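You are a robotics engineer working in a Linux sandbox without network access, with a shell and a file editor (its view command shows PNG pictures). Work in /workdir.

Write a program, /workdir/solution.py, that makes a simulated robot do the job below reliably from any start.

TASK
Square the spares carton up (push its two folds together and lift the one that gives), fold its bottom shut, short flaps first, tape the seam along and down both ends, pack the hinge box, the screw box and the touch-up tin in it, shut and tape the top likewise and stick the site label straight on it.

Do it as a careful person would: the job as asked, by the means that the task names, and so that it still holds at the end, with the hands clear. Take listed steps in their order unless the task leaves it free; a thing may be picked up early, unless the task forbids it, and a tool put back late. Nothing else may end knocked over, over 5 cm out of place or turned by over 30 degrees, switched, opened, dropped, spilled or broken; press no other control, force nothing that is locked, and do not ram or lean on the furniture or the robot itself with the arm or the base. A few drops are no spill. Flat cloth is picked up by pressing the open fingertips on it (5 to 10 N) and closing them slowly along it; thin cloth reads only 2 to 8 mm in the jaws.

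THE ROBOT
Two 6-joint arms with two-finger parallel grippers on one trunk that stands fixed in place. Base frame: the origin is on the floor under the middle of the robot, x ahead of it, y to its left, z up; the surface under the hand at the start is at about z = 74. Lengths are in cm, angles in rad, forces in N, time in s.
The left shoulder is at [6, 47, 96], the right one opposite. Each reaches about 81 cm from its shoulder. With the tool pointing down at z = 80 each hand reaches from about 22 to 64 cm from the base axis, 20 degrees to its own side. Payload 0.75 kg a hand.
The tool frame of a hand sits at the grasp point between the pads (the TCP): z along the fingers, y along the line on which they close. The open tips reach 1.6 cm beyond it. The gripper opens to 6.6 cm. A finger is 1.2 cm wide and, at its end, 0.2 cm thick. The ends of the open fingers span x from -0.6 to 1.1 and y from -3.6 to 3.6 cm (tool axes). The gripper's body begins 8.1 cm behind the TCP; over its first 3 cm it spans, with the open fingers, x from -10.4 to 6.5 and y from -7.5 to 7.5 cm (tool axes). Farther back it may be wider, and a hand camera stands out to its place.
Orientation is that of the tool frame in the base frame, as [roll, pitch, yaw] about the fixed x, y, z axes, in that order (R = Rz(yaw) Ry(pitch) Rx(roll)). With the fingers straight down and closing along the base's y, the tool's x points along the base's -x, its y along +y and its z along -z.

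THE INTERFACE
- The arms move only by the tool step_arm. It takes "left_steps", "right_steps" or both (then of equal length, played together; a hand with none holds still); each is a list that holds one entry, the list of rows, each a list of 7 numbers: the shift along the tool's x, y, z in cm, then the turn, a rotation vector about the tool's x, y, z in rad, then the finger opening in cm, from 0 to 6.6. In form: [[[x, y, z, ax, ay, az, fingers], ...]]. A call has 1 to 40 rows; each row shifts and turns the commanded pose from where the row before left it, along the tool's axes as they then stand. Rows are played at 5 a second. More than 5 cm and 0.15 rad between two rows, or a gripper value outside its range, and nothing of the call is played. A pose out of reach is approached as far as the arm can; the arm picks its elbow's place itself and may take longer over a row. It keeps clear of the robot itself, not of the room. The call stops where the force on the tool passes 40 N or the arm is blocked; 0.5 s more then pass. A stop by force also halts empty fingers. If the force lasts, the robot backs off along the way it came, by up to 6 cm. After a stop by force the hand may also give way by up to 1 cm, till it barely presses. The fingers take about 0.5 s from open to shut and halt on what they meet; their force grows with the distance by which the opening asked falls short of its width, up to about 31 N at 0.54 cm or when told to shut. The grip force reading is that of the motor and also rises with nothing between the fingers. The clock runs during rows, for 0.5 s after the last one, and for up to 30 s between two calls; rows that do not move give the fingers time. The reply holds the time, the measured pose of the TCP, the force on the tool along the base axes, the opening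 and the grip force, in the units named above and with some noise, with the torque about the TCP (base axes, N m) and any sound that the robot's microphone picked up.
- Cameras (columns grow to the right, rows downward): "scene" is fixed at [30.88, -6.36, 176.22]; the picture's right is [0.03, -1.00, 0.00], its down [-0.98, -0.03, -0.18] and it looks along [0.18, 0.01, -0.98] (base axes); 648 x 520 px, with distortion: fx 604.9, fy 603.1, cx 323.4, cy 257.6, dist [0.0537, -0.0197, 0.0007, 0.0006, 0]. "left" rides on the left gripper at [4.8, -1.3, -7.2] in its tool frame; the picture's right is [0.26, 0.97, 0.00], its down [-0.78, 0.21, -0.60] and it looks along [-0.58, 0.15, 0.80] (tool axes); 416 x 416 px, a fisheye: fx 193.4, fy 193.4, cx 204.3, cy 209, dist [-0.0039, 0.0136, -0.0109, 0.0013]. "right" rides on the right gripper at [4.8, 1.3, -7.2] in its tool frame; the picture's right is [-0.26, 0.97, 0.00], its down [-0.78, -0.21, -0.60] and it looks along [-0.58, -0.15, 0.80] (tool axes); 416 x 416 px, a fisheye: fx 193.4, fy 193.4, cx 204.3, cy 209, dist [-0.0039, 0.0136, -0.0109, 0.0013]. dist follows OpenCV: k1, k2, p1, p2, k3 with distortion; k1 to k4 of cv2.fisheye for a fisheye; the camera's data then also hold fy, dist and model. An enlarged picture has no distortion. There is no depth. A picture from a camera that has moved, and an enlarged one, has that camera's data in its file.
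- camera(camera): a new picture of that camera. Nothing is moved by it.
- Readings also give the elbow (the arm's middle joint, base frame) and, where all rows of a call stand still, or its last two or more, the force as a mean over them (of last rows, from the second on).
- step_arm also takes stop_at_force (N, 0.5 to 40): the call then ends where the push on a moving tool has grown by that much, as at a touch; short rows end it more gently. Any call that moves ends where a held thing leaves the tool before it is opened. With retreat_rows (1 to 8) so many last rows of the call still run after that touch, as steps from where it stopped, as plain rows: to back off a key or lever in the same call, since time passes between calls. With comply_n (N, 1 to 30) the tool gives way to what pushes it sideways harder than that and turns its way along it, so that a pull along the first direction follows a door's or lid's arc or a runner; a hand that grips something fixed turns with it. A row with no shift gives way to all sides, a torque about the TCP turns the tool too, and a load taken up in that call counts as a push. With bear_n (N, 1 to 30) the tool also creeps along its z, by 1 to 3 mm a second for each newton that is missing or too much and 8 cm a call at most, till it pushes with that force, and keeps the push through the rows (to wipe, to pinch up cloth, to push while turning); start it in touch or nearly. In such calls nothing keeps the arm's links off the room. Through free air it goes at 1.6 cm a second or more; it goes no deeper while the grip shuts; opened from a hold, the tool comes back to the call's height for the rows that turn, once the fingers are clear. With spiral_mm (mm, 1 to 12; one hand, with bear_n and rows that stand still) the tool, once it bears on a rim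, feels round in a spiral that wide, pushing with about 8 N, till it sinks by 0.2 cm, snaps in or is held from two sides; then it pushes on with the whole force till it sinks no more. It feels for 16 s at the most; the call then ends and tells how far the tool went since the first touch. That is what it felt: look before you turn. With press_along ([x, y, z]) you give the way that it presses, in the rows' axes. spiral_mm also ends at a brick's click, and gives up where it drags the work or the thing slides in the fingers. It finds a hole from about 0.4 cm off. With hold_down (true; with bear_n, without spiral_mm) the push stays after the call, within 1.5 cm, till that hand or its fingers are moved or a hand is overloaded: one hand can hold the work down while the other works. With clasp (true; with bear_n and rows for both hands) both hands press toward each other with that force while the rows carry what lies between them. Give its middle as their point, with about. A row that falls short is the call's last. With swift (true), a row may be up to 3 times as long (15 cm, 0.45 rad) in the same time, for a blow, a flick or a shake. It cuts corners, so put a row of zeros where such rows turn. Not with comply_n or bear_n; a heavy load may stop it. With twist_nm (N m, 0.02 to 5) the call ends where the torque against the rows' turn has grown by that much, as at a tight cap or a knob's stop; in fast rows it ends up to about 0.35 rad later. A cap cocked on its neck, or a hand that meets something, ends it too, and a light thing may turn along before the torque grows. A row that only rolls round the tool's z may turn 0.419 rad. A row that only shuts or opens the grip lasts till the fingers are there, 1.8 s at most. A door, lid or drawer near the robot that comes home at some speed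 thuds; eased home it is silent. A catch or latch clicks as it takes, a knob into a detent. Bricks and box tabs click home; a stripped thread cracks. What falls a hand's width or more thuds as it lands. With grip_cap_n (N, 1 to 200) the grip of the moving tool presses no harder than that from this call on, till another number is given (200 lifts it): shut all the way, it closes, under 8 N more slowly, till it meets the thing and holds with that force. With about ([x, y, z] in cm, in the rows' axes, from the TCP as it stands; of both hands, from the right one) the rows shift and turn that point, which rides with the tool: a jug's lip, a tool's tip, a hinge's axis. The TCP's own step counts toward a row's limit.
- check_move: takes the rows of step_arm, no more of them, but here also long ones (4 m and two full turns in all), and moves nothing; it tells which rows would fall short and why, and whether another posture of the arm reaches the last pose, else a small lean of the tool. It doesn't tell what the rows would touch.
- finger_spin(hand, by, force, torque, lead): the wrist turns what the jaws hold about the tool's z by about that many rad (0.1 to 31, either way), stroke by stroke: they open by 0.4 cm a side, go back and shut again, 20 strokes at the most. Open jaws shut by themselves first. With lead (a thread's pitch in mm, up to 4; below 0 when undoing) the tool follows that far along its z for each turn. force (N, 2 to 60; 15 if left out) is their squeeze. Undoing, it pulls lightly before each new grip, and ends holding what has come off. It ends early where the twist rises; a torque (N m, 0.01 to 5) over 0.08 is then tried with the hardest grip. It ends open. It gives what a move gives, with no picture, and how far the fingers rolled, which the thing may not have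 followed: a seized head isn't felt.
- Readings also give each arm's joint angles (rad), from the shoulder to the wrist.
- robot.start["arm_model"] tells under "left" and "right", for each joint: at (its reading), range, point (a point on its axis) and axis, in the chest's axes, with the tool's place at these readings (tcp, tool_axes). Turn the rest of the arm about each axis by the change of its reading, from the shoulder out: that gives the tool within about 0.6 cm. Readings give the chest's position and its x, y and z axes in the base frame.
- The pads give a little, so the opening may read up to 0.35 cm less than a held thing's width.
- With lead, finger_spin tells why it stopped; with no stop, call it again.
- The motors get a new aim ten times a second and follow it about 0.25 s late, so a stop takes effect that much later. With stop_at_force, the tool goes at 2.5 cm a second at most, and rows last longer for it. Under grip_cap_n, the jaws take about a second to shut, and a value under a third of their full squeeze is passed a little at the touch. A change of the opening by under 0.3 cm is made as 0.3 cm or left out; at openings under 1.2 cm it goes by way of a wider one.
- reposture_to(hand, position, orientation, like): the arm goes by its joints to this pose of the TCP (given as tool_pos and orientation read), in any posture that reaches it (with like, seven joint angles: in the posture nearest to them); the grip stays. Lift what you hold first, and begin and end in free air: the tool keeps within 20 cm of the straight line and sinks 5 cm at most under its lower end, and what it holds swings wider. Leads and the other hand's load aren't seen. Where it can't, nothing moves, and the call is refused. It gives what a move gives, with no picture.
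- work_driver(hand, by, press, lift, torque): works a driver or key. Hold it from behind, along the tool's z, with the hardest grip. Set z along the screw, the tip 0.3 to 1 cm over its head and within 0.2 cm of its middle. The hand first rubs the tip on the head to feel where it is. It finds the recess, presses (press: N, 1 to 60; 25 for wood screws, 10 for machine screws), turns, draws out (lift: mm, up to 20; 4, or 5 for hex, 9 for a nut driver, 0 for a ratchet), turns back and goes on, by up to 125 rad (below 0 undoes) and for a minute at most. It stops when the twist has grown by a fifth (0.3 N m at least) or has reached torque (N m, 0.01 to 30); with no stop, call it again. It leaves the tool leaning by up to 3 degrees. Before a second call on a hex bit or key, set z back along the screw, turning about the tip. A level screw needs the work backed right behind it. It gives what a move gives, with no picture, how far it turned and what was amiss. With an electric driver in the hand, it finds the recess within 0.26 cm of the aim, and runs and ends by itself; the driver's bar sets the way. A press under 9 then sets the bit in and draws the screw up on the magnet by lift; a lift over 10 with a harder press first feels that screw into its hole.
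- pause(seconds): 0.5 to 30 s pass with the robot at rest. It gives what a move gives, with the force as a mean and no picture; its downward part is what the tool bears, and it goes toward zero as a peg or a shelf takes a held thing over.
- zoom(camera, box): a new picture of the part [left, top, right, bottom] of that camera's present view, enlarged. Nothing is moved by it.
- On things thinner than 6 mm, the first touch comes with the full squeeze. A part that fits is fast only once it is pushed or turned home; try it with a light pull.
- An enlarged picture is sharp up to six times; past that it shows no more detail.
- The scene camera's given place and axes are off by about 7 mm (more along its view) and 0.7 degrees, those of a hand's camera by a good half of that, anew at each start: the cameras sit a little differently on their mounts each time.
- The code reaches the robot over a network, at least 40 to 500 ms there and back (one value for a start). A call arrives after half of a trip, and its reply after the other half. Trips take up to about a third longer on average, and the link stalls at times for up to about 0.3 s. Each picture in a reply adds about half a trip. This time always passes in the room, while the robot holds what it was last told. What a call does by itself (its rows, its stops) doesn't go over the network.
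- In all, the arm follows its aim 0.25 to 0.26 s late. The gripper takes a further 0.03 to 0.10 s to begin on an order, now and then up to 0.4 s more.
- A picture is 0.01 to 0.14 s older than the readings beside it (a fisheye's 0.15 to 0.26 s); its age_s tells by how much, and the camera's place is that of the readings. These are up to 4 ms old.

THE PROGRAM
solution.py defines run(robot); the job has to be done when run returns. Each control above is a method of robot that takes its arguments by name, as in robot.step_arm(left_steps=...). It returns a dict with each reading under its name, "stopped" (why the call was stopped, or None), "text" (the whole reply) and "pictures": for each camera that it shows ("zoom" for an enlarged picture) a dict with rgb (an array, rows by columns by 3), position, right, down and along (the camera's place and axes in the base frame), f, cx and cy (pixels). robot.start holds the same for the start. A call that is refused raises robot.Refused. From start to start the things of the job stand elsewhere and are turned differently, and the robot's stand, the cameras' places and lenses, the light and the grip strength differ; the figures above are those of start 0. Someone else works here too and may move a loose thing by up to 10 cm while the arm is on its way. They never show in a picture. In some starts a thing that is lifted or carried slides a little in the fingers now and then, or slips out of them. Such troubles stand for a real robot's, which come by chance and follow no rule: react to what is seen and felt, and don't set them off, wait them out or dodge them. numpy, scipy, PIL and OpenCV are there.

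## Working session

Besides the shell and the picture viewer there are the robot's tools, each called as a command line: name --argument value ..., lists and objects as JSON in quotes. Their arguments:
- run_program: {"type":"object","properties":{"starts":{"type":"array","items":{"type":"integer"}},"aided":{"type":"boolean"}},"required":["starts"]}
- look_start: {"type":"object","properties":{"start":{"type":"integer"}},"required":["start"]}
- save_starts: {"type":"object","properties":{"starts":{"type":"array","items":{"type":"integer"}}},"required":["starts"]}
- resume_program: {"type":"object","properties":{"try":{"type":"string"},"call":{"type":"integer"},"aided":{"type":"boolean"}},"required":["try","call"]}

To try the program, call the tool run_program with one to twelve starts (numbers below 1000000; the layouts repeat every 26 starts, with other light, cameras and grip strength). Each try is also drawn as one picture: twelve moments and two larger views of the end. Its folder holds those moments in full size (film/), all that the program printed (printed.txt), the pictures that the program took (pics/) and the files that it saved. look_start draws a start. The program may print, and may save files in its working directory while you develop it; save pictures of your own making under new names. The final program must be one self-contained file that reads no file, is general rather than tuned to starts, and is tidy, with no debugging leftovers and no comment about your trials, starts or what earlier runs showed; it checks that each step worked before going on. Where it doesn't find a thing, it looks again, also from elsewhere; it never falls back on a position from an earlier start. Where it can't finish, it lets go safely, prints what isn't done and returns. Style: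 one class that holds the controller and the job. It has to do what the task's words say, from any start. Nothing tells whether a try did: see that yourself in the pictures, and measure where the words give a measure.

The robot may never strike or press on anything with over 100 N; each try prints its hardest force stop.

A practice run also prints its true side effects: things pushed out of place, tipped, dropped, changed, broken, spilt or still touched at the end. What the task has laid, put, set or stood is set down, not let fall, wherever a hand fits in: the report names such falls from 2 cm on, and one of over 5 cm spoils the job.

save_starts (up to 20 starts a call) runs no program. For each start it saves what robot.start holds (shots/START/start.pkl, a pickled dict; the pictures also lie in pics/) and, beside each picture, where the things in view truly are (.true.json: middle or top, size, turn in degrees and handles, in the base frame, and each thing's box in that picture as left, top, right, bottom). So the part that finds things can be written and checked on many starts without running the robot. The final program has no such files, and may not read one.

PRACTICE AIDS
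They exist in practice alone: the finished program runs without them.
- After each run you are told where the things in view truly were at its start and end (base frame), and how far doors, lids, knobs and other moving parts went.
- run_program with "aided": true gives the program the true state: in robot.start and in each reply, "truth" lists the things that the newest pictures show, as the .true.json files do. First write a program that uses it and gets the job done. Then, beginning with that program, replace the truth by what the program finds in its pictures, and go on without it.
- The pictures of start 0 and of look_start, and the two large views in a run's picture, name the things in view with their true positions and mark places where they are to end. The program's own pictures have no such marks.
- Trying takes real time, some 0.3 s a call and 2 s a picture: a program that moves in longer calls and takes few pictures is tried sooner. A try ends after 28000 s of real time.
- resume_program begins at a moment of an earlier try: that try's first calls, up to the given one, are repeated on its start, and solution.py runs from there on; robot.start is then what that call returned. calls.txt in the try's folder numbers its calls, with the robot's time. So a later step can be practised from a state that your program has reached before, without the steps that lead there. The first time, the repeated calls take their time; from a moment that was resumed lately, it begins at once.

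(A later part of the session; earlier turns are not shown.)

```bash
cd /workdir/src; cat 60_job.py
```

```text
    # ------------------------------------------------------------ making room

    def plan(self):
        """Chooses where on this bench each part of the work is done."""
        def shutting(state, spot):
            rim, later = placed(spot, RIM[state]), placed(spot + DRIFT[state], RIM[state])
            return [*tucking(rim, RESTING[state]), *closing(later), *taping(state, spot + DRIFT[state], gun_grip(), 123, 24),
                    dict(rests=footprint(spot), passes=hull(placed(spot), 18, 0)), *(labelling(later) if state == 'upright' else ())]

        def starting(state, spot):
            return creasing(state, np.r_[spot[:3], 90]) + carrying(state, spot, at['shut', state], 1.2)

        def filling(spot):
            return packing('hinge box', spot)[:3] + packing('screw box', spot)[:3]
        at = self.stations
        for name, script, usual in (
                (('shut', 'inverted'), lambda spot: shutting('inverted', spot), (42, -11, 160)),
                (('shut', 'upright'), lambda spot: shutting('upright', spot), (44, -10, 158)),
                ('square', lambda v: squaring(v[:3], v[3]), (44.5, np.clip(self.spots['flat'][1], -14, -6), 0, 1)),
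                (('crease', 'inverted'), lambda v: standing_up(np.r_[at['square'][:3], 76], v[3:], v[:3])[4:] + starting('inverted', v),
                 (39, -2, 90, 38, -2, 1)),
                ('flip', lambda spot: sliding(at['shut', 'inverted'], spot) + flipping(spot, spot), (40, -10, 175)),
                (('crease', 'upright'), lambda spot: carrying('upright', at['flip'], spot, 1.2) + filling(spot) + starting('upright', spot), (40, -2, 90))):
            at[name] = self.arrange(script, usual)
            self.reserve(script(at[name]))
        self.planned['packing'] = block(placed(at['crease', 'upright']), [27, 20, 40])

    def reserve(self, script):
        """Adds what a script sweeps near the table to the zone that is kept free of the goods."""
        balls = np.vstack([self.zone, *self.trace(script)[2]])
        self.zone = balls[balls[:, 2] - balls[:, 3] < TABLE + 7]

    def make_room(self):
        """Sets aside the goods that lie in the way of the work, or where the carton would keep the hand from them."""
        def in_the_way(name):
            return gap(self.zone, self.obstacles[name]) < 1.5 or self.best_hold(name, True, ('plate', 'label', 'packing'))[1] < 0.3
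        for _ in range(6):
            crowding = list(filter(in_the_way, GOODS))
            if not crowding:
                return
            name = max(crowding, key=lambda name: min(1, self.best_hold(name, False)[1]))
            self.park(name, self.pick(name, False))
        raise RuntimeError('the goods are still in the way')

    def free_spot(self, name, hold):
        """A free spot, not far off, for the thing in the left hand."""
        def worth(spot):
            outline = app(placed(spot), ring)
            balls = np.column_stack([outline, np.zeros(len(outline))])
            room = min(outline[:, 0].min() - self.edges[0], self.edges[1] - outline[:, 1].max(),
                       gap(self.zone, bulk(name, spot)) - 1.5, gap(balls, self.planned['packing']) - 8,
                       *(gap(balls, self.obstacles[other]) - 2 for other in ('label', 'carton', *GOODS) if other in self.obstacles))
            return min(room, 2.5) - 0.02 * norm((spot - self.spots[name])[:2])
        ring = np.array(list(itertools.product((-0.5, 0, 0.5), (-0.5, 0.5), [0.5]))) * GOODS[name]
        spots = [np.array(spot) for spot in itertools.product(np.arange(self.edges[0] + 4, 62, 2), np.arange(self.edges[1] - 4.5, 12, -2), (0, 90))]
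        options = [(spot + [0, 0, turn],) for spot in sorted(spots, key=worth, reverse=True)[:15] for turn in (0, 180)]
        return self.choose(lambda spot: parking(name, spot, hold), options, self.obstacles.keys() - {'table'})[0][0]

    def best_hold(self, name, to_pack, names=None):
        """The hold on one of the goods and the way to lift it that keep clear of all else, and the room that they leave."""
        spot, length = self.spots[name], GOODS[name][0]
        away = -2.5 * Rz(self.spots['label'][2])[:, 0]
        turns = sorted(range(0, 360, 30) if name == 'tin' else (0, 180), key=lambda turn: abs(wrap(spot[2] + turn + 20)))
        alongs = [0] if name == 'tin' else np.array((0.5, 0.1, 1) if to_pack else (0, 1, -1)) * 0.35 * (length - 5)
        styles = itertools.product((0, 16, -16), (0 * away, away), alongs, [PITCH] if to_pack else [0, PITCH, 35], turns)
        options = [(goods_hold(along, turn, pitch), draw, tilt) for tilt, draw, along, pitch, turn in styles]
        return self.choose(functools.partial(taking, name, spot), options, names or self.obstacles.keys() - {'table', name})

    def pick(self, name, to_pack):
        """Takes one of the goods with the left hand; gives the hand's pose in the thing's frame."""
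        script = self.approach(name, lambda: taking(name, self.spots[name], *self.best_hold(name, to_pack)[0]), 'left')
        self.play(script, 0, 3)
        self.check_width(name)
        hold = self.best_hold(name, to_pack)[0][0] @ inv(self.aim('left')) @ self.tool('left')
        del self.obstacles[name]
        self.in_hand, self.load['left'] = (name, hold), goods_load(name, hold)
        self.play(script[3:])
        return hold

    def check_width(self, name):
        if abs(self.width('left') - GOODS[name][1] + 0.1) > 0.45:
            raise RuntimeError(f'the {name} is not in the jaws')

    def put(self, name, script):
        try:
            self.play(script, 0, 3)
            self.check_width(name)
        except RuntimeError:
            if self.tool('left')[2, 3] < script[0]['left'][2, 3] - 2:
                self.move(left=script[0]['left'], speed=8)
            raise
        self.in_hand = None
        self.play(script, 3)

    def park(self, name, hold):
        spot = self.free_spot(name, hold)
        self.put(name, parking(name, spot, hold))
        self.note(name, spot)
        self.find(name, [self.look('left')], 5)

    # ------------------------------------------------------------ making up the carton

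    def bring_flat(self):
        """Brings the flat carton to where both hands can square it."""
        def by_way_of(place):
            via = np.r_[place, self.spots['flat'][2]]
            return dragging(self.spots['flat'], via, ['right']) + dragging(via, station, HANDS)

        def script():
            spot = self.spots['flat']
            for steps in (self.best(functools.partial(shifting, spot, station), itertools.product((20, 35, 8), (1, -1)), FIXED),
                          dragging(spot, station, HANDS)):
                if self.margins(steps, ('label', 'gun')).min() > -0.5 or change(spot, station) < 3:
                    return steps
            return by_way_of(self.arrange(by_way_of, station[:2]))[:4]
        station, aside = self.stations['square'][:3], self.stations['square'][3]
        enough = min(1, self.margins(squaring(station, aside), FIXED).min() - 0.7)
        for _ in range(6):
            spot = self.locate('flat')
            if self.margins(squaring(spot, aside), FIXED).min() > enough or change(spot, station) < 1:
                return
            self.reserve(script())
            self.make_room()
            self.play(self.approach('flat', script))
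            self.note('flat', station)
            self.withdraw()
        raise RuntimeError('the flat carton does not follow the hands')

    def lever(self):
        """Pushes the folds together and lifts the right one, trying at other heights till it gives."""
        def span():
            return norm(app(self.tool('left'), [0.6, 0, 1.6]) - app(self.tool('right'), [0.6, 0, 1.6]))
        for height, force in ((0.9, 16), (1.0, 18), (0.78, 20), (0.9, 22), (1.1, 18), (0.7, 22)):
            self.bring_flat()
            self.reserve(squaring(self.spots['flat'], self.stations['square'][3]))
            self.make_room()
            self.play(self.approach('flat', lambda: self.best(squeezing, [(self.spots['flat'], height, force, lean) for lean in (28, 22)], ['gun'])))
            spot, shut = self.spots['flat'], span()
            if shut > 39.5:
                self.play(levering(spot))
                if span() < shut - 0.9:
                    return
                self.play(lowering(spot), 0, 1)
            self.play(lowering(spot), 1)
            self.withdraw()
        raise RuntimeError('the flat carton does not give')

    def square_up(self):
        if self.state == 'lying' and self.spots['lying'][3] < 12:
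            self.note('flat', self.spots['lying'][:3])
        if self.state == 'flat':
            self.lever()
        elif self.spots['lying'][3] > 55:
            return
        else:
            self.play(self.approach('lying', lambda: propping(self.spots['lying'])))
        spot = self.spots[self.state][:3]
        if self.transform(self.best(raising, [(spot, aside) for aside in range(13)], FIXED), 'lying', np.r_[spot, 76])[3] < 55:
            raise RuntimeError('the carton did not stay open')

    def transform(self, script, state, spot):
        """Plays a script that is to leave the carton in another state at this spot, and finds it there."""
        self.spots[state], self.possible = spot, (self.state, state)
        self.play(script)
        self.note(state, spot)
        self.withdraw()
        if self.identify() != state:
            raise RuntimeError(f'the carton is still {self.state}')
        return self.spots[state]

    def review(self, state, spot):
        """Takes the hands away and finds the carton, which should now be in this state at this spot."""
        self.note(state, spot)
        self.withdraw()
        return self.locate(state)

    def inspect(self, along, across):
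        """Finds the shut carton with the right hand's camera aimed at this point of its lid."""
        self.travel('right', self.above('right', app(placed(self.spots[self.state], RIM[self.state]), [along, across, 0])), 6.6)
        return self.locate(self.state)

    def stand_up(self):
        def script():
            return standing_up(self.spots['lying'], turn, station)
        station = self.stations['crease', 'inverted']
        if self.state == 'lying':
            turn = self.arrange(lambda turn: standing_up(self.spots['lying'], turn, station)[4:], station[3:])
            self.transform(self.approach('lying', script), 'inverted', np.r_[station[:3], 90, 0, 0, 0, 0])

    def carry(self, purpose):
        """Brings the open carton to its station for this purpose."""
        state, station = self.state, self.stations[purpose, self.state]
        for tolerance in (1, 1.3, 2):
            if change(self.spots[state], station) < tolerance:
                return
            self.play(self.approach(state, lambda: carrying(state, self.spots[state], station, 1.2)))
            self.review(state, np.r_[station[:3], self.spots[state][3:]])
        raise RuntimeError('the carton does not stay where it is put')

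    def fold_shorts(self):
        state = self.state
        self.carry('crease')
        self.play(self.approach(state, lambda: creasing(state, self.spots[state])))
        spot = self.review(state, np.r_[self.spots[state][:4], [RESTING[state]] * 2, self.spots[state][6:]])
        points = [app(flap(placed(spot, RIM[state]), i, RESTING[state]), [along, 0, 4]) for i in (0, 1) for along in (-3, 0, 3)]
        self.confirm('lit card', points, 'the short flaps did not stay down')

    def fold_longs(self):
        """Folds the long flaps over the short ones; the left hand goes on holding them."""
        state = self.state
        if self.spots[state][7] < 20:
            self.carry('shut')
            self.play(self.approach(state, lambda: tucking(placed(self.spots[state], RIM[state]), RESTING[state])))
            if self.locate(state, np.r_[self.spots[state][:4], 82, 82, 0, 30])[7] < 20:
                raise RuntimeError('the first long flap did not go over the short ones')
        spot = self.spots[state]
        self.note(state, np.r_[spot[:6], 25, 40])
        self.play(self.best(closing, itertools.product([placed(spot, RIM[state])], (45, 37, 30), (0, 15, -15))))
        self.note(state, np.r_[spot[:3], [90] * 5])
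        rim = placed(self.inspect(-6, 2), RIM[state])
        self.confirm('lit card', app(rim, [(x, y, 0) for x in (-2, 0) for y in (-2, -1, 1, 2)]), 'the long flaps are not shut')
        plain, across, turn = max(self.seam(view, rim) for view in self.latest if view['camera'] != 'left')
        if plain > 2:
            self.note(state, self.spots[state] + np.r_[across * rim[:2, 1], turn, [0] * 5])

    def turn_over(self):
        def turned():
            return np.r_[self.spots['inverted'][0], station[1:]]
        station = self.stations['flip']
        if self.state == 'inverted':
            if change(self.spots['inverted'], turned()) > 2:
                self.play(self.approach('inverted', lambda: sliding(self.spots['inverted'], turned())))
                self.review('inverted', np.r_[turned(), [90] * 5])
            self.transform(self.approach('inverted', lambda: flipping(self.spots['inverted'], station)), 'upright', np.r_[station, 90, 0, 0, 0, 0])

    def pack(self, name):
        self.carry('crease')
        hold = self.pick(name, True)
        self.put(name, self.approach('upright', lambda: packing(name, self.spots['upright'], hold[2, 3])))

    # ------------------------------------------------------------ tape and label

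    def take_gun(self):
        steps = self.approach('gun', lambda: self.best(fetching, itertools.product([self.spots['gun']], TWISTS, ROLLS), NEAR_GUN), 'right')
        self.play(steps, 0, 3)
        if not 1.6 < self.width('right') < 2.6:
            raise RuntimeError('the gun is not in the jaws')
        del self.obstacles['gun']
        self.grip_on_gun = gun_grip()
        self.play(steps, 3)

    def check_grip(self):
        """Sees how the gun now sits in the right hand."""
        views = [self.look('right'), self.look('scene')]
        T = gun_grip() @ inv(self.tool('right'))
        views[0]['arms'], views[1]['arms'] = np.zeros((0, 4)), carried(T, views[1]['arms'][:-len(GUN_BALLS) - 8])
        for view in views:
            view.update(mount=T @ self.eye(view), camera='known')
        spots, shares = max((self.fit(views, {'slip': (0, 0, swing)}, (1.2, 0.7, 0.4, 0.2, 0.15)) for swing in (-14, -6, 1, 8, 16, 28)),
                            key=lambda result: result[1]['slip'])
        if shares['slip'] < 0.3 or not 1.6 < self.width('right') < 2.6:
            raise RuntimeError('the gun has slipped')
        self.grip_on_gun = inv(slipped(spots['slip'])) @ gun_grip()
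        self.load['right'] = gun_load(self.grip_on_gun)

    def lay_gun_down(self):
        options = [(self.spots['gun'] + [0, 0, turn], self.grip_on_gun, roll) for turn in TWISTS for roll in (*ROLLS, 0)]
        option = self.choose(returning, options, NEAR_GUN)[0]
        self.play(returning(*option))
        self.note('gun', option[0])

    def tape(self):
        styles = sorted(itertools.product(range(124, 103, -4), range(15, 31, 3), (0, 4, 8)), key=lambda style: np.dot(style, (-1, 1, 2)))
        self.take_gun()
        for last in (1, None):
            self.check_grip()
            self.play(self.best(functools.partial(taping, self.state, self.spots[self.state], self.grip_on_gun), styles), 0, last)
        self.check_grip()
        self.lay_gun_down()

    def shut(self):
        self.fold_longs()
        self.attempt(self.tape, ['right'])
        rim = placed(self.review(self.state, self.spots[self.state]), RIM[self.state])
        self.confirm('tape', app(rim, [(along, 1, 0) for along in range(-11, 12)]), 'the tape is not on the seam')

    def peel_label(self):
        def script():
            return self.best(peeling, [(self.spots['label'], turn) for turn in (0, -15, 15, -30, 30, -45)], ('plate', 'carton'))
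        if self.load['left'] is not LABEL_LOAD:
            steps = self.approach('label', script)
            self.play(steps, 0, 4)
            if self.width('left') > 0.35:
                raise RuntimeError('the jaws have caught the feeder')
            self.play(steps, 4)

    def stick_label(self):
        def script():
            return labelling(placed(self.spots['upright'], RIM['upright']), grip)
        grip = np.eye(4)
        if self.load['left'] is LABEL_LOAD:
            self.inspect(-4, -5)
            self.play(self.approach('upright', script), 0, 2)
            for _ in range(3):
                error = self.label_error('hanging label', LABEL_START, self.looks('upright'))
                if change(error, (0, 0, 0)) < 0.5:
                    break
                grip = inv(placed(error, 0)) @ grip
                self.play(script(), 1, 2)
            self.play(script(), 2)
        self.withdraw('left')
        self.play(smoothing(placed(self.spots['upright'], RIM['upright'])))
        self.inspect(-4, -3)
        if change(self.label_error('stuck label', LABEL_START + 1.6 * X, self.latest), (0, 0, 0)) > 2:
            print('The label is on the carton, but not straight.')
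        self.withdraw()

    def label_error(self, name, place, views):
        """How far the label's near edge is off this place on the lid, and how far it is turned against the seam."""
        carton = self.spots['upright']
        frame = placed(carton) @ pose(place)
        spots, shares = max((self.fit(views, {name: np.r_[frame[:2, 3], carton[2] + turn]}, (2, 1.2, 0.7, 0.4, 0.3)) for turn in (180, 165, 195, 150, 210)),
                            key=lambda result: result[1][name])
        if shares[name] < 0.3:
            raise RuntimeError('the label is not over the carton')
        return np.r_[app(inv(frame), [*spots[name][:2], 0])[:2], wrap(spots[name][2] - carton[2] - 180)]

    # ------------------------------------------------------------ the whole job

    def let_go(self, hands):
        """Frees the hands from the work; what they carry is put down first."""
        self.relax(*hands)
        loaded = [hand for hand in hands if self.load[hand]['weight'] and self.width(hand) > 1.2]
        empty = [hand for hand in hands if hand not in loaded and self.load[hand] is not LABEL_LOAD]
        self.load.update(dict.fromkeys(empty, NO_LOAD))
        self.move(jaws={hand: np.clip(self.width(hand) + 1, 3, 6.6) if hand in empty else self.jaw[hand] for hand in hands}, wait=2)
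        for hand in hands:
            with contextlib.suppress(RuntimeError):
                self.move(**{hand: shifted(back(self.aim(hand), 3), 3 * Z)}, speed=8)
            if hand == 'left' and hand in loaded:
                self.park(*self.in_hand)
            elif hand in loaded:
                with contextlib.suppress(RuntimeError):
                    self.check_grip()
                self.lay_gun_down()
            self.withdraw(hand)

    def attempt(self, step, hands=HANDS, tries=4):
        """Does a step; after a mishap it frees these hands, looks where the carton is and starts the step anew."""
        for number in range(tries):
            try:
                if number:
                    self.let_go(hands)
                    if self.stations and hands == HANDS:
                        self.identify()
                return step()
            except RuntimeError as mishap:
                if number == tries - 1:
                    raise
                self.report(mishap)

    def report(self, mishap):
        print(f'Trying again, as {mishap}.')

    def work(self):
        steps = [('look the bench over', self.survey), ('plan the work', self.plan), ('make room', self.make_room),
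                 ('square the carton up', self.square_up), ('stand it bottom up', self.stand_up),
                 ('fold the short bottom flaps', self.fold_shorts), ('shut and tape the bottom', self.shut), ('turn it over', self.turn_over),
                 *((f'pack the {name}', functools.partial(self.pack, name)) for name in GOODS),
                 ('fold the short top flaps', self.fold_shorts), ('shut and tape the top', self.shut),
                 ('peel the label off', self.peel_label), ('stick it on', self.stick_label)]
        for number, (_, step) in enumerate(steps):
            try:
                self.attempt(step)
            except RuntimeError as mishap:
                print(f'Stopping, as {mishap}. Not done: {", ".join(what for what, _ in steps[number:])}.')
                with contextlib.suppress(RuntimeError):
                    self.let_go(HANDS)
                return
        print('The carton is packed, taped and labelled.')
```

```bash
cd /workdir/src; cat 25_scripts.py
```

```text
# ---------------------------------------------------------------- the moves
#
# A script is a list of steps. A step holds the arguments of Packer.move. With 'free' its hand finds its own way
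# to the pose; 'passes' gives points that the work passes through, 'rests' those on which it comes to stand.
# 'settle' names hands that are then in free air, 'feel' those on the table, 'holding' those with card in their jaws;
# 'sound' is what must be heard, 'load' what the hand carries from this step on.

REMARKS = ('passes', 'rests', 'holding', 'sound', 'settle', 'feel', 'load')
ROLLER = np.array([14.1, -5.2, 3.1])
GUN_BALLS = np.array([(3.65, 0.9, 2.9, 6), (10.5, -2.5, 2.9, 2.9), (14.1, -5.2, 1.5, 1.4), (14.1, -5.2, 4.7, 1.4), (-13.5, -1.75, 2.8, 1.9)])
LABEL_LOAD = dict(NO_LOAD, balls=np.array([(x, -0.27 * z, z, 1.8) for x in (-2.5, 2.5) for z in (5, 10)]))
LABEL_START = np.array([4.1, -4.2, 0])  # over which point of the lid the label's near edge hangs at first
ROLLS = (72, -72, 62, -62, 50, -50)  # how far the gun may be rolled before it is lifted
TWISTS = (0, 5, -5, 10, -10, 15, -15)  # and how far it may be turned on the table
NEAR_GUN = ('plate', 'carton', 'leaflet')
DEEPEST = {'inverted': 135, 'upright': 127}  # how far the short flaps can be bent in
RESTING = {state: 0.56 * (angle - 9.5) for state, angle in DEEPEST.items()}  # and where they spring back to
TAILS = {'inverted': 4.3, 'upright': 3.6}  # how far down the ends the tape gun's roller goes
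PLACES = {'hinge box': (-6.7, -17), 'screw box': (6.7, 17), 'tin': (0, 0)}  # where along the seam each is packed, and the hand's roll there
DRIFT = {'inverted': np.array([0.3, -1, 3.5]), 'upright': np.zeros(3)}  # how the carton gives way while its long flaps are folded
PITCH = 19  # the lean at which the hand's cameras fit between the long flaps
FLAP_OF = {'left': 0, 'right': 1}  # the short flap next to each hand while the seam runs across


def both(make, *values):
    """The poses of both hands for each of the values."""
    return {hand: [make(hand, value) for value in values] for hand in HANDS}


def unloaded(*hands):
    return {hand: np.zeros(3) for hand in hands}


def opened(width, hands=HANDS):
    return {hand: width for hand in hands}


def pinching(frame, along, out, lean, side=1):
    """The hand with a flap between its pads, leaning along the crease."""
    return frame @ pose([along, 0, out], axes(-Z * cos(lean) - X * sin(lean), side * X))


def nudging(rim, i, angle, along=0, lean=45, swing=0, out=6.5):
    """The hand with its fingertips on the outside of a flap."""
    R = wall(rim, i)[:3, :3] @ Rz(swing) @ axes(Y * sin(lean) - Z * cos(lean), -Y)
    return tip_at(app(flap(rim, i, angle), [along, -0.2, out]), R, (0.6 * np.clip((angle + lean - 90) / 20, -1, 1), 0, 1.6))


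def at_fold(spot, hand, across, up, lean, corner=-0.6, facing=1):
    """The hand beside the lying carton, leaning away from it, with a corner of its fingertips at this place."""
    inward = -SIDE[hand] * Y
    R = axes(inward * sin(lean) - Z * cos(lean), facing * inward)
    return placed(spot) @ tip_at([-1.5, across, up], R, (facing * corner, 0, 1.6))


def flat_points(spot):
    return hull(lying([*spot[:3], 2]), 8.6, -18.8, 2)


def dragging(start, end, hands):
    """Presses on the flat carton and draws it along; it takes both hands to turn it."""
    def pressing(hand, spot, up=0):
        return tip_at(app(placed(spot), places[hand] + up * Z), axes([0.18, -0.22 * SIDE[hand], -1], -Rz(spot[2])[:, 0]))
    places, way = {'left': (-11, 9.5, 0.9), 'right': (-2, -17, 1.3) if 'left' in hands else (0, -9, 1.3)}, np.linspace(start, end, 4)
    return [*({hand: pressing(hand, start, 5), 'jaws': {hand: 0}, 'free': True} for hand in hands),
            dict({hand: [pressing(hand, start)] * 2 for hand in hands}, push=dict.fromkeys(hands, [0 * Z, -12 * Z]), speed=6),
            dict({hand: [pressing(hand, spot) for spot in way] for hand in hands}, speed=6, passes=np.vstack([flat_points(s) for s in way[1:]])),
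            dict({hand: [pressing(hand, end, up) for up in (0, 5)] for hand in hands}, push=unloaded(*hands))]


def landing(hands, jaw):
    """Sets both hands' fingertips on the table, to feel its height; hands gives their poses at a height."""
    return [dict(left=hands('left', 6), jaws={'left': jaw}, free=True), dict(right=hands('right', 6), jaws={'right': jaw}, free=True),
            dict(both(hands, 1), speed=8, settle=HANDS),
            dict(both(hands, 0), push=dict.fromkeys(HANDS, -12 * Z), speed=3, wait=1, feel=HANDS)]


def shifting(start, end, lean=20, facing=1):
    """Takes the flat carton by its two folds and slides it; lean and facing are the left hand's."""
    def beside(hand, spot, away, up):
        style = (lean, -0.6, facing) if hand == 'left' else (3, -0.6, -1)
        return at_fold(spot, hand, -8.5 + SIDE[hand] * (21.6 + away), up, *style)
    way = np.linspace(start[:3], end[:3], 4)
    return landing(lambda hand, up: beside(hand, start, 1.2, up), 5) + [
        dict(both(lambda hand, up: beside(hand, start, 1.2, up), 1), push=unloaded(*HANDS), speed=5),
        dict(both(lambda hand, away: beside(hand, start, away, 0.2), 1, 0), speed=4),
        dict(push={hand: -4 * SIDE[hand] * Rz(start[2])[:, 1] for hand in HANDS}),
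        dict(both(lambda hand, spot: beside(hand, spot, 0, 0.2), *way), speed=7, passes=np.vstack([flat_points(s) for s in way])),
        dict(push=unloaded(*HANDS)),
        dict(both(lambda hand, up: beside(hand, end, 1.5, up), 0.7, 7))]


def arc(spot, angle, radius, press=0.0, lean=28):
    """The right hand on the short wall next to it, as that wall stands at this angle."""
    return at_fold(spot, 'right', -12 - radius * cos(angle) + press * sin(angle), 0.4 + radius * sin(angle) + press * cos(angle), lean, 0.6)


def squeezing(spot, height, force, lean):
    """Pushes the flat carton's folds together, each at the height of its crease; lean is the right hand's."""
    def right(across, up):
        return at_fold(spot, 'right', across, up, lean, 0.6)
    across = Rz(spot[2])[:, 1]
    return landing(lambda hand, up: at_fold(spot, hand, *((13.6, up, 20) if hand == 'left' else (-31, up, lean))), 4) + [
        dict(right=right(-29.8, height + 0.9), push={'left': -16 * Z, 'right': 0 * Z}, speed=4),
        dict(right=right(-29.6, height + 0.2), speed=3, settle=['right']),
        dict(right=[right(-29.5, height), right(-28.4, height)], speed=2, passes=flat_points(spot)),
        dict(push={'left': -16 * Z - 0.4 * force * across, 'right': force * across}, wait=1)]


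def levering(spot):
    """Lifts the right fold while it is still pushed."""
    across = Rz(spot[2])[:, 1]
    return [dict(right=arc(spot, 7, 16.5), speed=3),
            dict(right=[arc(spot, angle, 16.5) for angle in (13, 24, 35)], speed=4,
                 push={'left': [-14 * Z - 0.4 * force * across for force in (10, 6, 4)], 'right': [force * across for force in (10, 6, 4)]})]


def lowering(spot):
    """Lays the lifted fold down again."""
    return [dict(right=[arc(spot, angle, 16.4) for angle in (24, 13, 3)], push={'left': -8 * Z}, speed=5),
            dict(push=unloaded(*HANDS)),
            dict(left=[at_fold(spot, 'left', 14.5, up, 20) for up in (1, 7)], right=[at_fold(spot, 'right', -31, up, 28) for up in (2, 7)])]


def propping(spot):
    """Takes hold of a carton that has sunk back halfway."""
    return [dict(left=at_fold(spot, 'left', 14.5, 6, 20), jaws={'left': 4}, free=True),
            dict(right=arc(spot, spot[3], 20, -1.5), jaws={'right': 4}, free=True),
            dict(left=at_fold(spot, 'left', 13.6, 0, 20), right=arc(spot, spot[3], 16.4, -0.5), speed=5)]


def raising(start, aside):
    """Swings the right fold up and far beyond square, as the card springs back; to have room for that, the carton is pushed aside meanwhile."""
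    spot = np.r_[app(placed(start), -aside * Y)[:2], start[2]]
    home = [arc(spot, 70, 7, -1, 45), arc(start, 80, 6.5, 0, 45)] if aside > 0 else []
    return [dict(left=at_fold(start, 'left', 13.4, 0.2, 20), right=arc(start, 45, 16.4, -0.2), push=unloaded(*HANDS), speed=5),
            dict(left=at_fold(spot, 'left', 13.1, 0, 40), right=arc(spot, 55, 16.4, -0.3), speed=5),
            dict(right=[arc(spot, angle, 16.4, -0.3) for angle in (60, 75, 90)], push={'left': -8 * Z}, speed=6),
            dict(push=unloaded('left')),
            dict(left=[at_fold(spot, 'left', 15, 1, 40), at_fold(spot, 'left', 30, 19, 30)]),
            dict(right=[arc(spot, angle, 16.7, 0.2 * (angle > 120)) for angle in (100, 110, 120, 130, 138)], speed=7,
                 passes=app(placed(spot), [(x, y, 2) for x in np.linspace(-13.7, 13.7, 6) for y in (12, 16, 20)])),
            dict(right=[arc(spot, angle, 15, 0.6, 28 if angle > 110 else 45) for angle in (132, 120, 105, 90, 75, 60)] + home, speed=8),
            dict(right=[arc(start, 60, 15, -1, 45), shifted(arc(start, 60, 18, -2, 45), 8 * Z)])]


def standing_up(spot, turn, end):
    """Pinches the short bottom flaps of the lying carton and stands it on its top flaps; turn is where it turns (x, y, lift)."""
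    def hands(hand, rim, angle, out=6, lean=38):
        return pinching(flap(rim, FLAP_OF[hand], angle, 93), 2.5 * SIDE[hand], out, -lean * SIDE[hand], SIDE[hand])

    def first(hand, away):
        place = app(flap(lying(spot), FLAP_OF[hand], 0, spot[3]), [2.5 * SIDE[hand], 0, 6])
        return back(pose(place, hands(hand, square, 0)[:3, :3]), away) @ pose(R=Ry(2.5 * away))

    def turned(angle):
        x, y, yaw = np.array([turn[0], turn[1], end[2] - 90]) + max(0, 1 - angle / 45) * (middle - [turn[0], turn[1], end[2] - 90])
        height = TABLE + 2 + 13.7 * sin(angle) + 8.9 * cos(angle) + turn[2] * sin(angle)
        return pose([x, y, height], Rz(yaw) @ Ry(angle)) @ pose(-5.1 * X, np.column_stack([Y, -Z, -X]))

    middle = np.r_[app(lying(spot), -5.1 * Z)[:2], spot[2]]
    square, down = lying([*middle, 90]), placed(end, RIM['inverted'] + 0.1)
    way = [turned(angle) for angle in range(15, 91, 15)] + [shifted(down, 1.2 * Z)]
    return [dict(left=first('left', 6), jaws={'left': 3.5}, free=True), dict(right=first('right', 6), jaws={'right': 3.5}, free=True),
            dict(both(first, 0), speed=6),
            dict(jaws=opened(0), wait=3, grip_cap_n=200, holding=HANDS),
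            dict(both(lambda hand, rim: hands(hand, rim, -10), turned(0)), speed=5),
            dict(both(lambda hand, rim: hands(hand, rim, -20), *way), speed=10, passes=np.vstack([hull(rim, 8.6, -18.8) for rim in way])),
            dict(both(lambda hand, angle: hands(hand, down, angle), -20, -5), speed=4, rests=footprint(end)),
            dict(jaws=opened(4), wait=3),
            dict(both(lambda hand, out: hands(hand, down, -5, out, 22), 11.5))]


def squaring(spot, aside):
    """All that is done to the carton where it lies, and a centimetre's play for the left hand, which works at full stretch."""
    return [dict(left=at_fold(spot, 'left', 12.6, -0.5, 20), free=True), *squeezing(spot, 0.9, 17, 22), *levering(spot),
            *raising(spot, max(0, aside)), *standing_up(np.r_[spot, 76], (38, -2, 0), (40, -2, 90))[:5]]


def creasing(state, spot):
    """Bends both short flaps in so far that they stay nearly shut; it takes the pads' grip to keep the tube from shearing."""
    def hands(hand, angle):
        side, pitch = SIDE[hand], np.interp(angle, (70, 115), (0, PITCH))
        R = wall(rim, FLAP_OF[hand], spot[3])[:3, :3] @ Rx(np.interp(angle, (0, 90), (12, 20)))
        return tip_at(app(flap(rim, FLAP_OF[hand], angle, spot[3]), [-1.4 * side * pitch / PITCH, -0.2, 6.8]),
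                      R @ axes(-side * X * sin(pitch) - Z * cos(pitch), side * X), (0, 2 * side, 1.6))

    def bending(angles):
        return {hand: [flap(rim, FLAP_OF[hand], angle)[:3, 1] * np.interp(angle, (first, 20, 135), (0, 3, 8)) for angle in angles] for hand in HANDS}
    rim, first = placed(spot, RIM[state]), min(5, *np.r_[spot, 0, 0][4:6]) - 13
    down, up = np.linspace(first, DEEPEST[state], 11), np.linspace(DEEPEST[state] - 15, 50, 5)
    return [dict(left=back(hands('left', first), 6), jaws={'left': 4}, free=True), dict(right=back(hands('right', first), 6), jaws={'right': 4}, free=True),
            dict(both(hands, *down), push=bending(down), speed=10),
            dict(both(hands, *up), push=bending([70, 20, first]), speed=10),
            dict(both(lambda hand, away: back(hands(hand, 50), away), 7))]


def carrying(state, start, end, lift):
    """Moves the carton by its upright long flaps."""
    def hands(hand, spot, up=0.0, away=0):
        return back(pinching(flap(placed(spot, RIM[state] + up), 2 + (hand == 'left'), 0), 4, 6.5, 35 if hand == 'left' else 10), away)
    way, bottom = np.linspace(start[:3], end[:3], 5), TABLE - RIM[state]
    return [dict(left=hands('left', start, 0, 6), jaws={'left': 4}, free=True), dict(right=hands('right', start, 0, 6), jaws={'right': 4}, free=True),
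            dict(both(hands, start), speed=8),
            dict(jaws=opened(0), wait=3, grip_cap_n=200, holding=HANDS),
            dict(both(lambda hand, spot: hands(hand, spot, lift), *way), speed=10,
                 passes=np.vstack([hull(placed(spot, RIM[state]), 8.6, bottom) for spot in way[1:]])),
            dict(both(lambda hand, spot: hands(hand, spot, 0.1), end), speed=4, rests=footprint(end)),
            dict(jaws=opened(3.5), wait=3),
            dict(both(lambda hand, away: hands(hand, end, 0, away), 6))]


def tucking(rim, rest):
    """The right hand's spread fingers hold both short flaps down while the left hand folds the left long flap over them."""
    def pinch(angle):
        return pinching(flap(rim, 3, angle), 9.5, 6.3, 65)

    def wedge(up, across=-2, lean=12):
        return rim @ tip_at([0, across, up], axes(-Z * cos(lean) - Y * sin(lean), Y))
    flare = (8.95 - 8.6 * sin(rest)) / math.tan(math.radians(21))
    return [dict(left=back(pinch(0), 6), jaws={'left': 4}, free=True), dict(right=wedge(10, 0), jaws={'right': 3.5}, free=True),
            dict(left=pinch(0), speed=8),
            dict(jaws={'left': 0}, wait=3, grip_cap_n=200, holding=['left']),
            dict(right=[wedge(4), wedge(8.6 * cos(rest) - 0.4 - flare)], speed=8),
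            dict(jaws={'right': 6.6}, wait=4),
            dict(right=wedge(-flare - 1.2), speed=3),
            dict(left=[pinch(angle) for angle in (11, 22, 33)], push={'left': -5 * Z}, speed=5, holding=['left']),
            dict(jaws={'right': 3}, push={'left': -2.5 * Z}, wait=2),
            dict(right=[wedge(-1.5, 0.5, 4), wedge(11, 1.5)], speed=10),
            dict(right=nudging(rim, 2, -25, 1, out=9), jaws={'right': 0}, free=True),
            dict(left=[pinch(angle) for angle in (46, 59, 71)], push={'left': -2.5 * Z}, speed=6),
            dict(left=[pinch(angle) for angle in (55, 40)], push=unloaded('left'), speed=6),
            dict(jaws={'left': 3}, wait=3),
            dict(left=back(pinch(40), 6))]


def closing(rim, lean=45, swing=0):
    """Folds both long flaps down and leaves the left hand's spread fingers holding them; lean and swing are the right hand's."""
    def left(*angles):
        return [nudging(rim, 3, angle, swing=35) for angle in angles]

    def right(*angles):
        return [nudging(rim, 2, angle, 1, lean, swing) for angle in angles]

    def straddle(angle):
        return tip_at(app(flap(rim, 3, angle), [5, -0.3, 6.3]) + 2.45 * across, rim[:3, :3] @ axes(-X - Z, -Z), (0.6, 0, 1.6))
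    across = rim[:3, 1]
    return [dict(left=left(-5)[0], jaws={'left': 0}, free=True), dict(right=right(-25)[0], jaws={'right': 0}, free=True),
            dict(left=left(15, 30, 45, 60, 75, 90), right=right(-20, -10, -3, 3, 5, 5), speed=6),
            dict(push={'left': -22 * Z}),
            dict(right=right(20, 35, 50, 65, 80, 90), speed=6,
                 push={'right': [-a * across - b * Z for a, b in ((6, 2), (6, 4), (5, 6), (3, 8), (1, 9), (0, 18))],
                       'left': [a * across - 22 * Z for a in (3, 3, 3, 2, 0, 0)]}),
            dict(left=left(75, 60, 35, 15), push=unloaded('left'), speed=8),
            dict(left=[shifted(left(15)[0], 4 * Z), shifted(straddle(30), 6 * Z), straddle(30)], jaws={'left': 4.6}),
            dict(left=[straddle(angle) for angle in (50, 65, 80, 90)], speed=6,
                 push={'left': [a * across - b * Z for a, b in ((1, 1), (2, 4), (1, 8), (0, 12))]}),
            dict(right=back(right(90)[0], 8), push={'right': 0 * Z, 'left': -26 * Z})]


def taping(state, spot, grip, far, near, swing=0):
    """Rolls the gun up the far end, along the seam and down the near end; the left hand keeps the carton still.

    Far and near are its slopes at the two ends. It has to lie well back there, or the push would prise the jaws open.
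    Swing brings the wrist nearer at the far end.
    """
    def roller(along, up, slope, tilt=0):
        R = Rz(np.interp(along, (-11, -5), (-swing, 0))) @ Rx(tilt) @ axes(Y, -X * cos(slope) - Z * sin(slope))
        return rim @ tip_at([along, 0, up], R, ROLLER) @ grip

    def lifted(*marks):
        return dict(right=[roller(*mark) for mark in marks], push=unloaded('right'), speed=6)

    def pressed(force, marks, sound='rip'):
        return [dict(right=roller(*mark), push={'right': rim[:3, :3] @ force}, speed=5, sound=sound) for mark in marks]

    def seam(first, last):
        return pressed(-8 * Z, [(min(cell + 0.4, 1.06 * cell + 0.6), 1.3, 79 - cell) for cell in range(first, last + 1, 2)])

    def end(along, depth):
        slope = max(15, near - 3 * (TAILS[state] - depth))
        return along, -depth, slope, min(16, 1.3 * (slope - 15))
    rim = placed(spot, RIM[state])
    hold = nudging(rim, 3, 90, 3, 52, 10, 2.5)
    return [dict(right=roller(-16, -5, far - 12), free=True, load=gun_load(grip)),
            dict(lifted((-14.4, -TAILS[state] - 0.4, far - 3)), settle=['right']),
            *pressed(8 * X, [(-13.6, up, far) for up in (-TAILS[state] - 0.2, -2, -0.3)]),
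            lifted((-13.9, -0.3, far - 2), (-14, 2.2, far - 14), (-11.2, 2.4, 90)),
            *seam(-11, -3),
            dict(push=unloaded('left')),
            dict(left=back(hold, 5), jaws={'left': 0}, free=True), dict(left=hold, speed=8),
            dict(push={'left': -26 * Z}),
            *seam(-1, 11),
            lifted((11.7, 1.9, 67), (14.4, 2, 35), end(14.6, 0.6)),
            *pressed(-7 * X, [end(13.6, depth) for depth in (0.6, 2.2)]), *pressed(-7 * X, [end(13.6, TAILS[state])], ''),
            dict(lifted(end(13.9, TAILS[state]), (17, -2, 42), (21, 0, 55), (19, 4, 62)), sound='snap'),
            dict(push=unloaded('left')), dict(left=back(hold, 7))]


def gun_grip(turn=0):
    """The hand on the gun's handle, close to the roll, in the gun's frame."""
    return pose(HANDLE, Rz(turn) @ Rx(180))


def tipped(spot, roll, up=0):
    """The gun rolled on to its edge and drawn within reach. Lifted flat, it would swing nose down between the pads."""
    way = (shoulder('right') - placed(spot)[:3, 3]) * [1, 1, 0]
    step = abs(sin(roll)) * (6.1 * Z + max(0, norm(way) - 44) * unit(way)) + up * Z
    return shifted(placed(spot) @ pose((HANDLE - Rx(roll) @ HANDLE) * Y, Rx(roll)), step)


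def fetching(spot, turn, roll):
    """The right hand takes the gun, rolls it on to its edge and lifts it."""
    grip = gun_grip(turn)
    return [dict(right=tipped(spot, 0, 10) @ grip, jaws={'right': 5.5}, free=True), dict(right=[tipped(spot, 0, up) @ grip for up in (5, 0)], speed=8),
            dict(jaws={'right': 0}, wait=3, grip_cap_n=200),
            dict(right=[tipped(spot, share * roll) @ grip for share in (0.25, 0.5, 0.75, 1)] + [tipped(spot, roll, 8) @ grip], speed=8, load=gun_load(grip))]


def returning(spot, grip, roll):
    """Lays the gun down where it was."""
    return [dict(right=tipped(spot, roll, 8) @ grip, free=True),
            dict(right=[tipped(spot, share * roll, 0.3) @ grip for share in (1, 0.75, 0.5, 0.25, 0)], speed=8),
            dict(right=tipped(spot, 0) @ grip, load=NO_LOAD),
            dict(jaws={'right': 5.5}, wait=3),
            dict(right=tipped(spot, 0, 10) @ grip)]


def gun_load(grip):
    held = inv(grip)
    return {'balls': carried(held, GUN_BALLS), 'point': app(held, ROLLER), 'weight': 3.5, 'middle': app(held, [2, 0, 2.9]), 'dip': 0.4}


def taking(name, spot, hold, draw, tilt):
    """The left hand takes one of the goods with this hold and lifts it, after drawing it aside. Tilted, it reaches farther."""
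    T = placed(spot, TABLE + abs(tilt) / 30) @ hold @ pose(R=Rx(tilt))
    box = np.array(list(itertools.product(np.linspace(-0.5, 0.5, 5), (-0.5, 0.5), (0.5, 1)))) * GOODS[name]
    return [dict(left=shifted(T, 9 * Z), jaws={'left': 6.6}, free=True),
            dict(left=[shifted(T, 4 * Z), T], speed=8),
            dict(jaws={'left': 0}, wait=6, grip_cap_n=15),
            dict(left=[shifted(T, draw + 0.6 * Z), shifted(T, draw + 8 * Z)], speed=10, passes=app(placed(spot), box) + draw + 2 * Z)]


def goods_hold(along, turn, pitch):
    return pose(R=Rz(turn)) @ pose([along, 0, 2.4], axes(X * sin(pitch) - Z * cos(pitch), -X))


def goods_load(name, hold):
    length, width, height = GOODS[name]
    balls = np.array([(x, 0, height / 2, 0.58 * width) for x in np.linspace(width - length, length - width, 3) / 2])
    return dict(NO_LOAD, balls=carried(inv(hold), balls), weight=1.5)


def setting_down(way, width):
    """The left hand lowers what it holds through these poses, lets go and goes back the same way."""
    return [dict(left=way[0], free=True), dict(left=way[1:-1], speed=10), dict(left=way[-1], speed=4),
            dict(left=way[-1], jaws={'left': width + 1.1}, wait=3, load=NO_LOAD),
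            dict(left=[back(way[-1], 3), *way[-3::-1]], speed=10)]


def parking(name, spot, hold):
    return setting_down([placed(spot, TABLE + up) @ hold for up in (8, 5, 2, 0.15)], GOODS[name][1])


def packing(name, spot, height=2.4):
    """Lowers one of the goods, held at this height over its bottom, between the upright flaps."""
    def hand(share, up):
        along, roll = np.multiply(PLACES[name], share)
        place = [along, -1.4, up + height * cos(roll) + GOODS[name][1] / 2 * abs(sin(roll))]
        return placed(spot, TABLE + 1) @ pose(place, Ry(-roll) @ Rz(-90) @ axes(X * sin(PITCH) - Z * cos(PITCH), -X))
    return setting_down([hand(0, 20), hand(0.3, 12), hand(0.9, 6), hand(1, 2), hand(1, 0)], GOODS[name][1])


def peeling(spot, turn):
    """The left hand takes the label by the end that overhangs its feeder and draws it off."""
    def hand(away, up, short=0):
        return back(placed(spot, LABEL_HEIGHT) @ pose([-4.55 - away, 0, up], Rz(turn) @ axes(X * cos(20) - Z * sin(20), Y)), 1.6 + short)
    return [dict(left=hand(0, 0, 7), jaws={'left': 2.6}, free=True), dict(left=hand(0, 0, 2), speed=5, settle=['left']), dict(left=hand(0, 0), speed=4),
            dict(jaws={'left': 0}, wait=3, grip_cap_n=200),
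            dict(left=[hand(2, 0.3), hand(5, 0.8), hand(9, 2), hand(12, 5)], speed=6),
            dict(left=hand(12, 14), speed=8, load=LABEL_LOAD)]


def clasping(hand, pivot, roll, slope, away=0.0, twist=0):
    """The hand against a long wall of the shut carton, which is rolled about the line between the hands."""
    inward = SIDE[hand] * Y
    R = Ry(twist) @ axes(inward * cos(slope) - Z * sin(slope), Z)
    return pivot @ pose(R=Ry(roll)) @ tip_at(-inward * (8.9 + away + 0.6 * abs(sin(slope))), R)


def sliding(start, end):
    """Turns the shut, inverted carton on the table between both hands."""
    def hands(hand, spot, away=0):
        pivot = placed(spot, RIM['inverted'] - 6) @ pose(4 * SIDE[hand] * X)
        return clasping(hand, pivot, *((np.clip(180 - spot[2], 0, 25), 55) if hand == 'left' else (0, 35)), away)
    way = np.linspace(start[:3], end[:3], 3)
    return [dict(left=hands('left', start, 3), jaws={'left': 5.5}, free=True), dict(right=hands('right', start, 3), jaws={'right': 5.5}, free=True),
            dict(both(hands, *way), speed=5, passes=hull(placed(end), 18.8, 0), rests=footprint(end)),
            dict(both(lambda hand, away: hands(hand, end, away), 3))]


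def flipping(start, end):
    """Clasps the inverted carton by its long walls, at its centre of mass, and turns it over in the air.

    The hands are crossed, so that all four fingertips bear and the carton cannot swing between two of them.
    """
    def hands(hand, frame, roll=0, away=0):
        twist = -45 * SIDE[hand]
        return clasping(hand, frame, roll, 8 * cos(roll + twist), away, twist)
    pivot, high, rolls = placed(start, RIM['inverted'] - 6.5), placed(end, 94), range(0, 181, 15)
    swept = [hull(high @ pose(R=Ry(roll)) @ pose(6.5 * Z), 0, -18.8) for roll in rolls[::2]]
    return [dict(left=hands('left', pivot, 0, 2.5), jaws={'left': 5.5}, free=True), dict(right=hands('right', pivot, 0, 2.5), jaws={'right': 5.5}, free=True),
            dict(both(hands, pivot), speed=5),
            dict(push={hand: 11 * SIDE[hand] * pivot[:3, 1] for hand in HANDS}),
            dict(both(hands, shifted(pivot, 3.3 * Z)), speed=8),
            dict(both(lambda hand, roll: hands(hand, high, roll), *rolls), speed=10, passes=np.vstack(swept)),
            dict(both(lambda hand, height: hands(hand, placed(end, height), 180), 84, 80.7), speed=6,
                 rests=footprint(end), passes=hull(placed(end), 19, 0)),
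            dict(push=unloaded(*HANDS)),
            dict(both(lambda hand, away: hands(hand, placed(end, 82), 180, away), 3), speed=6)]


def on_label(rim, along, across, up=0.0):
    """The right hand with its fingertips on the label."""
    return rim @ tip_at([along, LABEL_START[1] + across, up], axes(-Z * cos(33) - Y * sin(33), Y), (0.6, 0, 1.6))


def dabbing(rim, places):
    """Presses on the label at each of these places and stays on the last; rubbing would drag the carton along."""
    marks = [(*place, *mark) for place in places for mark in ((1.2, 0), (0, 0), (0, 12), (0, 12), (0, 0), (1.2, 0))][:-2]
    return dict(right=[on_label(rim, *mark[:3]) for mark in marks], push={'right': [-mark[3] * Z for mark in marks]}, speed=7)


def labelling(rim, grip=np.eye(4)):
    """Lays the label on the lid, far end first, and lets go while the right hand holds it down; grip makes up for how it hangs."""
    def lay(along, up):
        return rim @ pose(LABEL_START + [along, 0, up]) @ grip @ pose(R=axes(-X * cos(20) - Z * sin(20), -Y))
    return [dict(left=lay(0, 11), free=True), dict(left=lay(0, 7.8), speed=6),
            dict(left=[lay(0, 5.5), lay(1, 3.5), lay(1.6, 1.2)], speed=4),
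            dict(right=on_label(rim, -3.8, 0, 5), jaws={'right': 1.7}, free=True), dabbing(rim, [(-3.8, 0), (0, 0)]),
            dict(left=lay(1.6, 1.8), jaws={'left': 1.4}, wait=2, load=NO_LOAD),
            dict(left=lay(5, 1.8), speed=2), dict(left=[lay(7, 3), lay(9, 8)], speed=6),
            dict(right=[on_label(rim, 0, 0, up) for up in (0, 3)], push=unloaded('right'), speed=7)]


def smoothing(rim):
    """Presses the rest of the label down."""
    places = [(3.8, 0), (3.8, 2.5), (0, 2.5), (-3.8, 2.5), (-3.8, -2.5), (0, -2.5), (3.8, -2.5)]
    return [dict(right=on_label(rim, 0, 0, 3), jaws={'right': 1.7}, free=True), dabbing(rim, places),
            dict(right=[on_label(rim, *places[-1], up) for up in (0, 8)], push=unloaded('right'), speed=8)]
```

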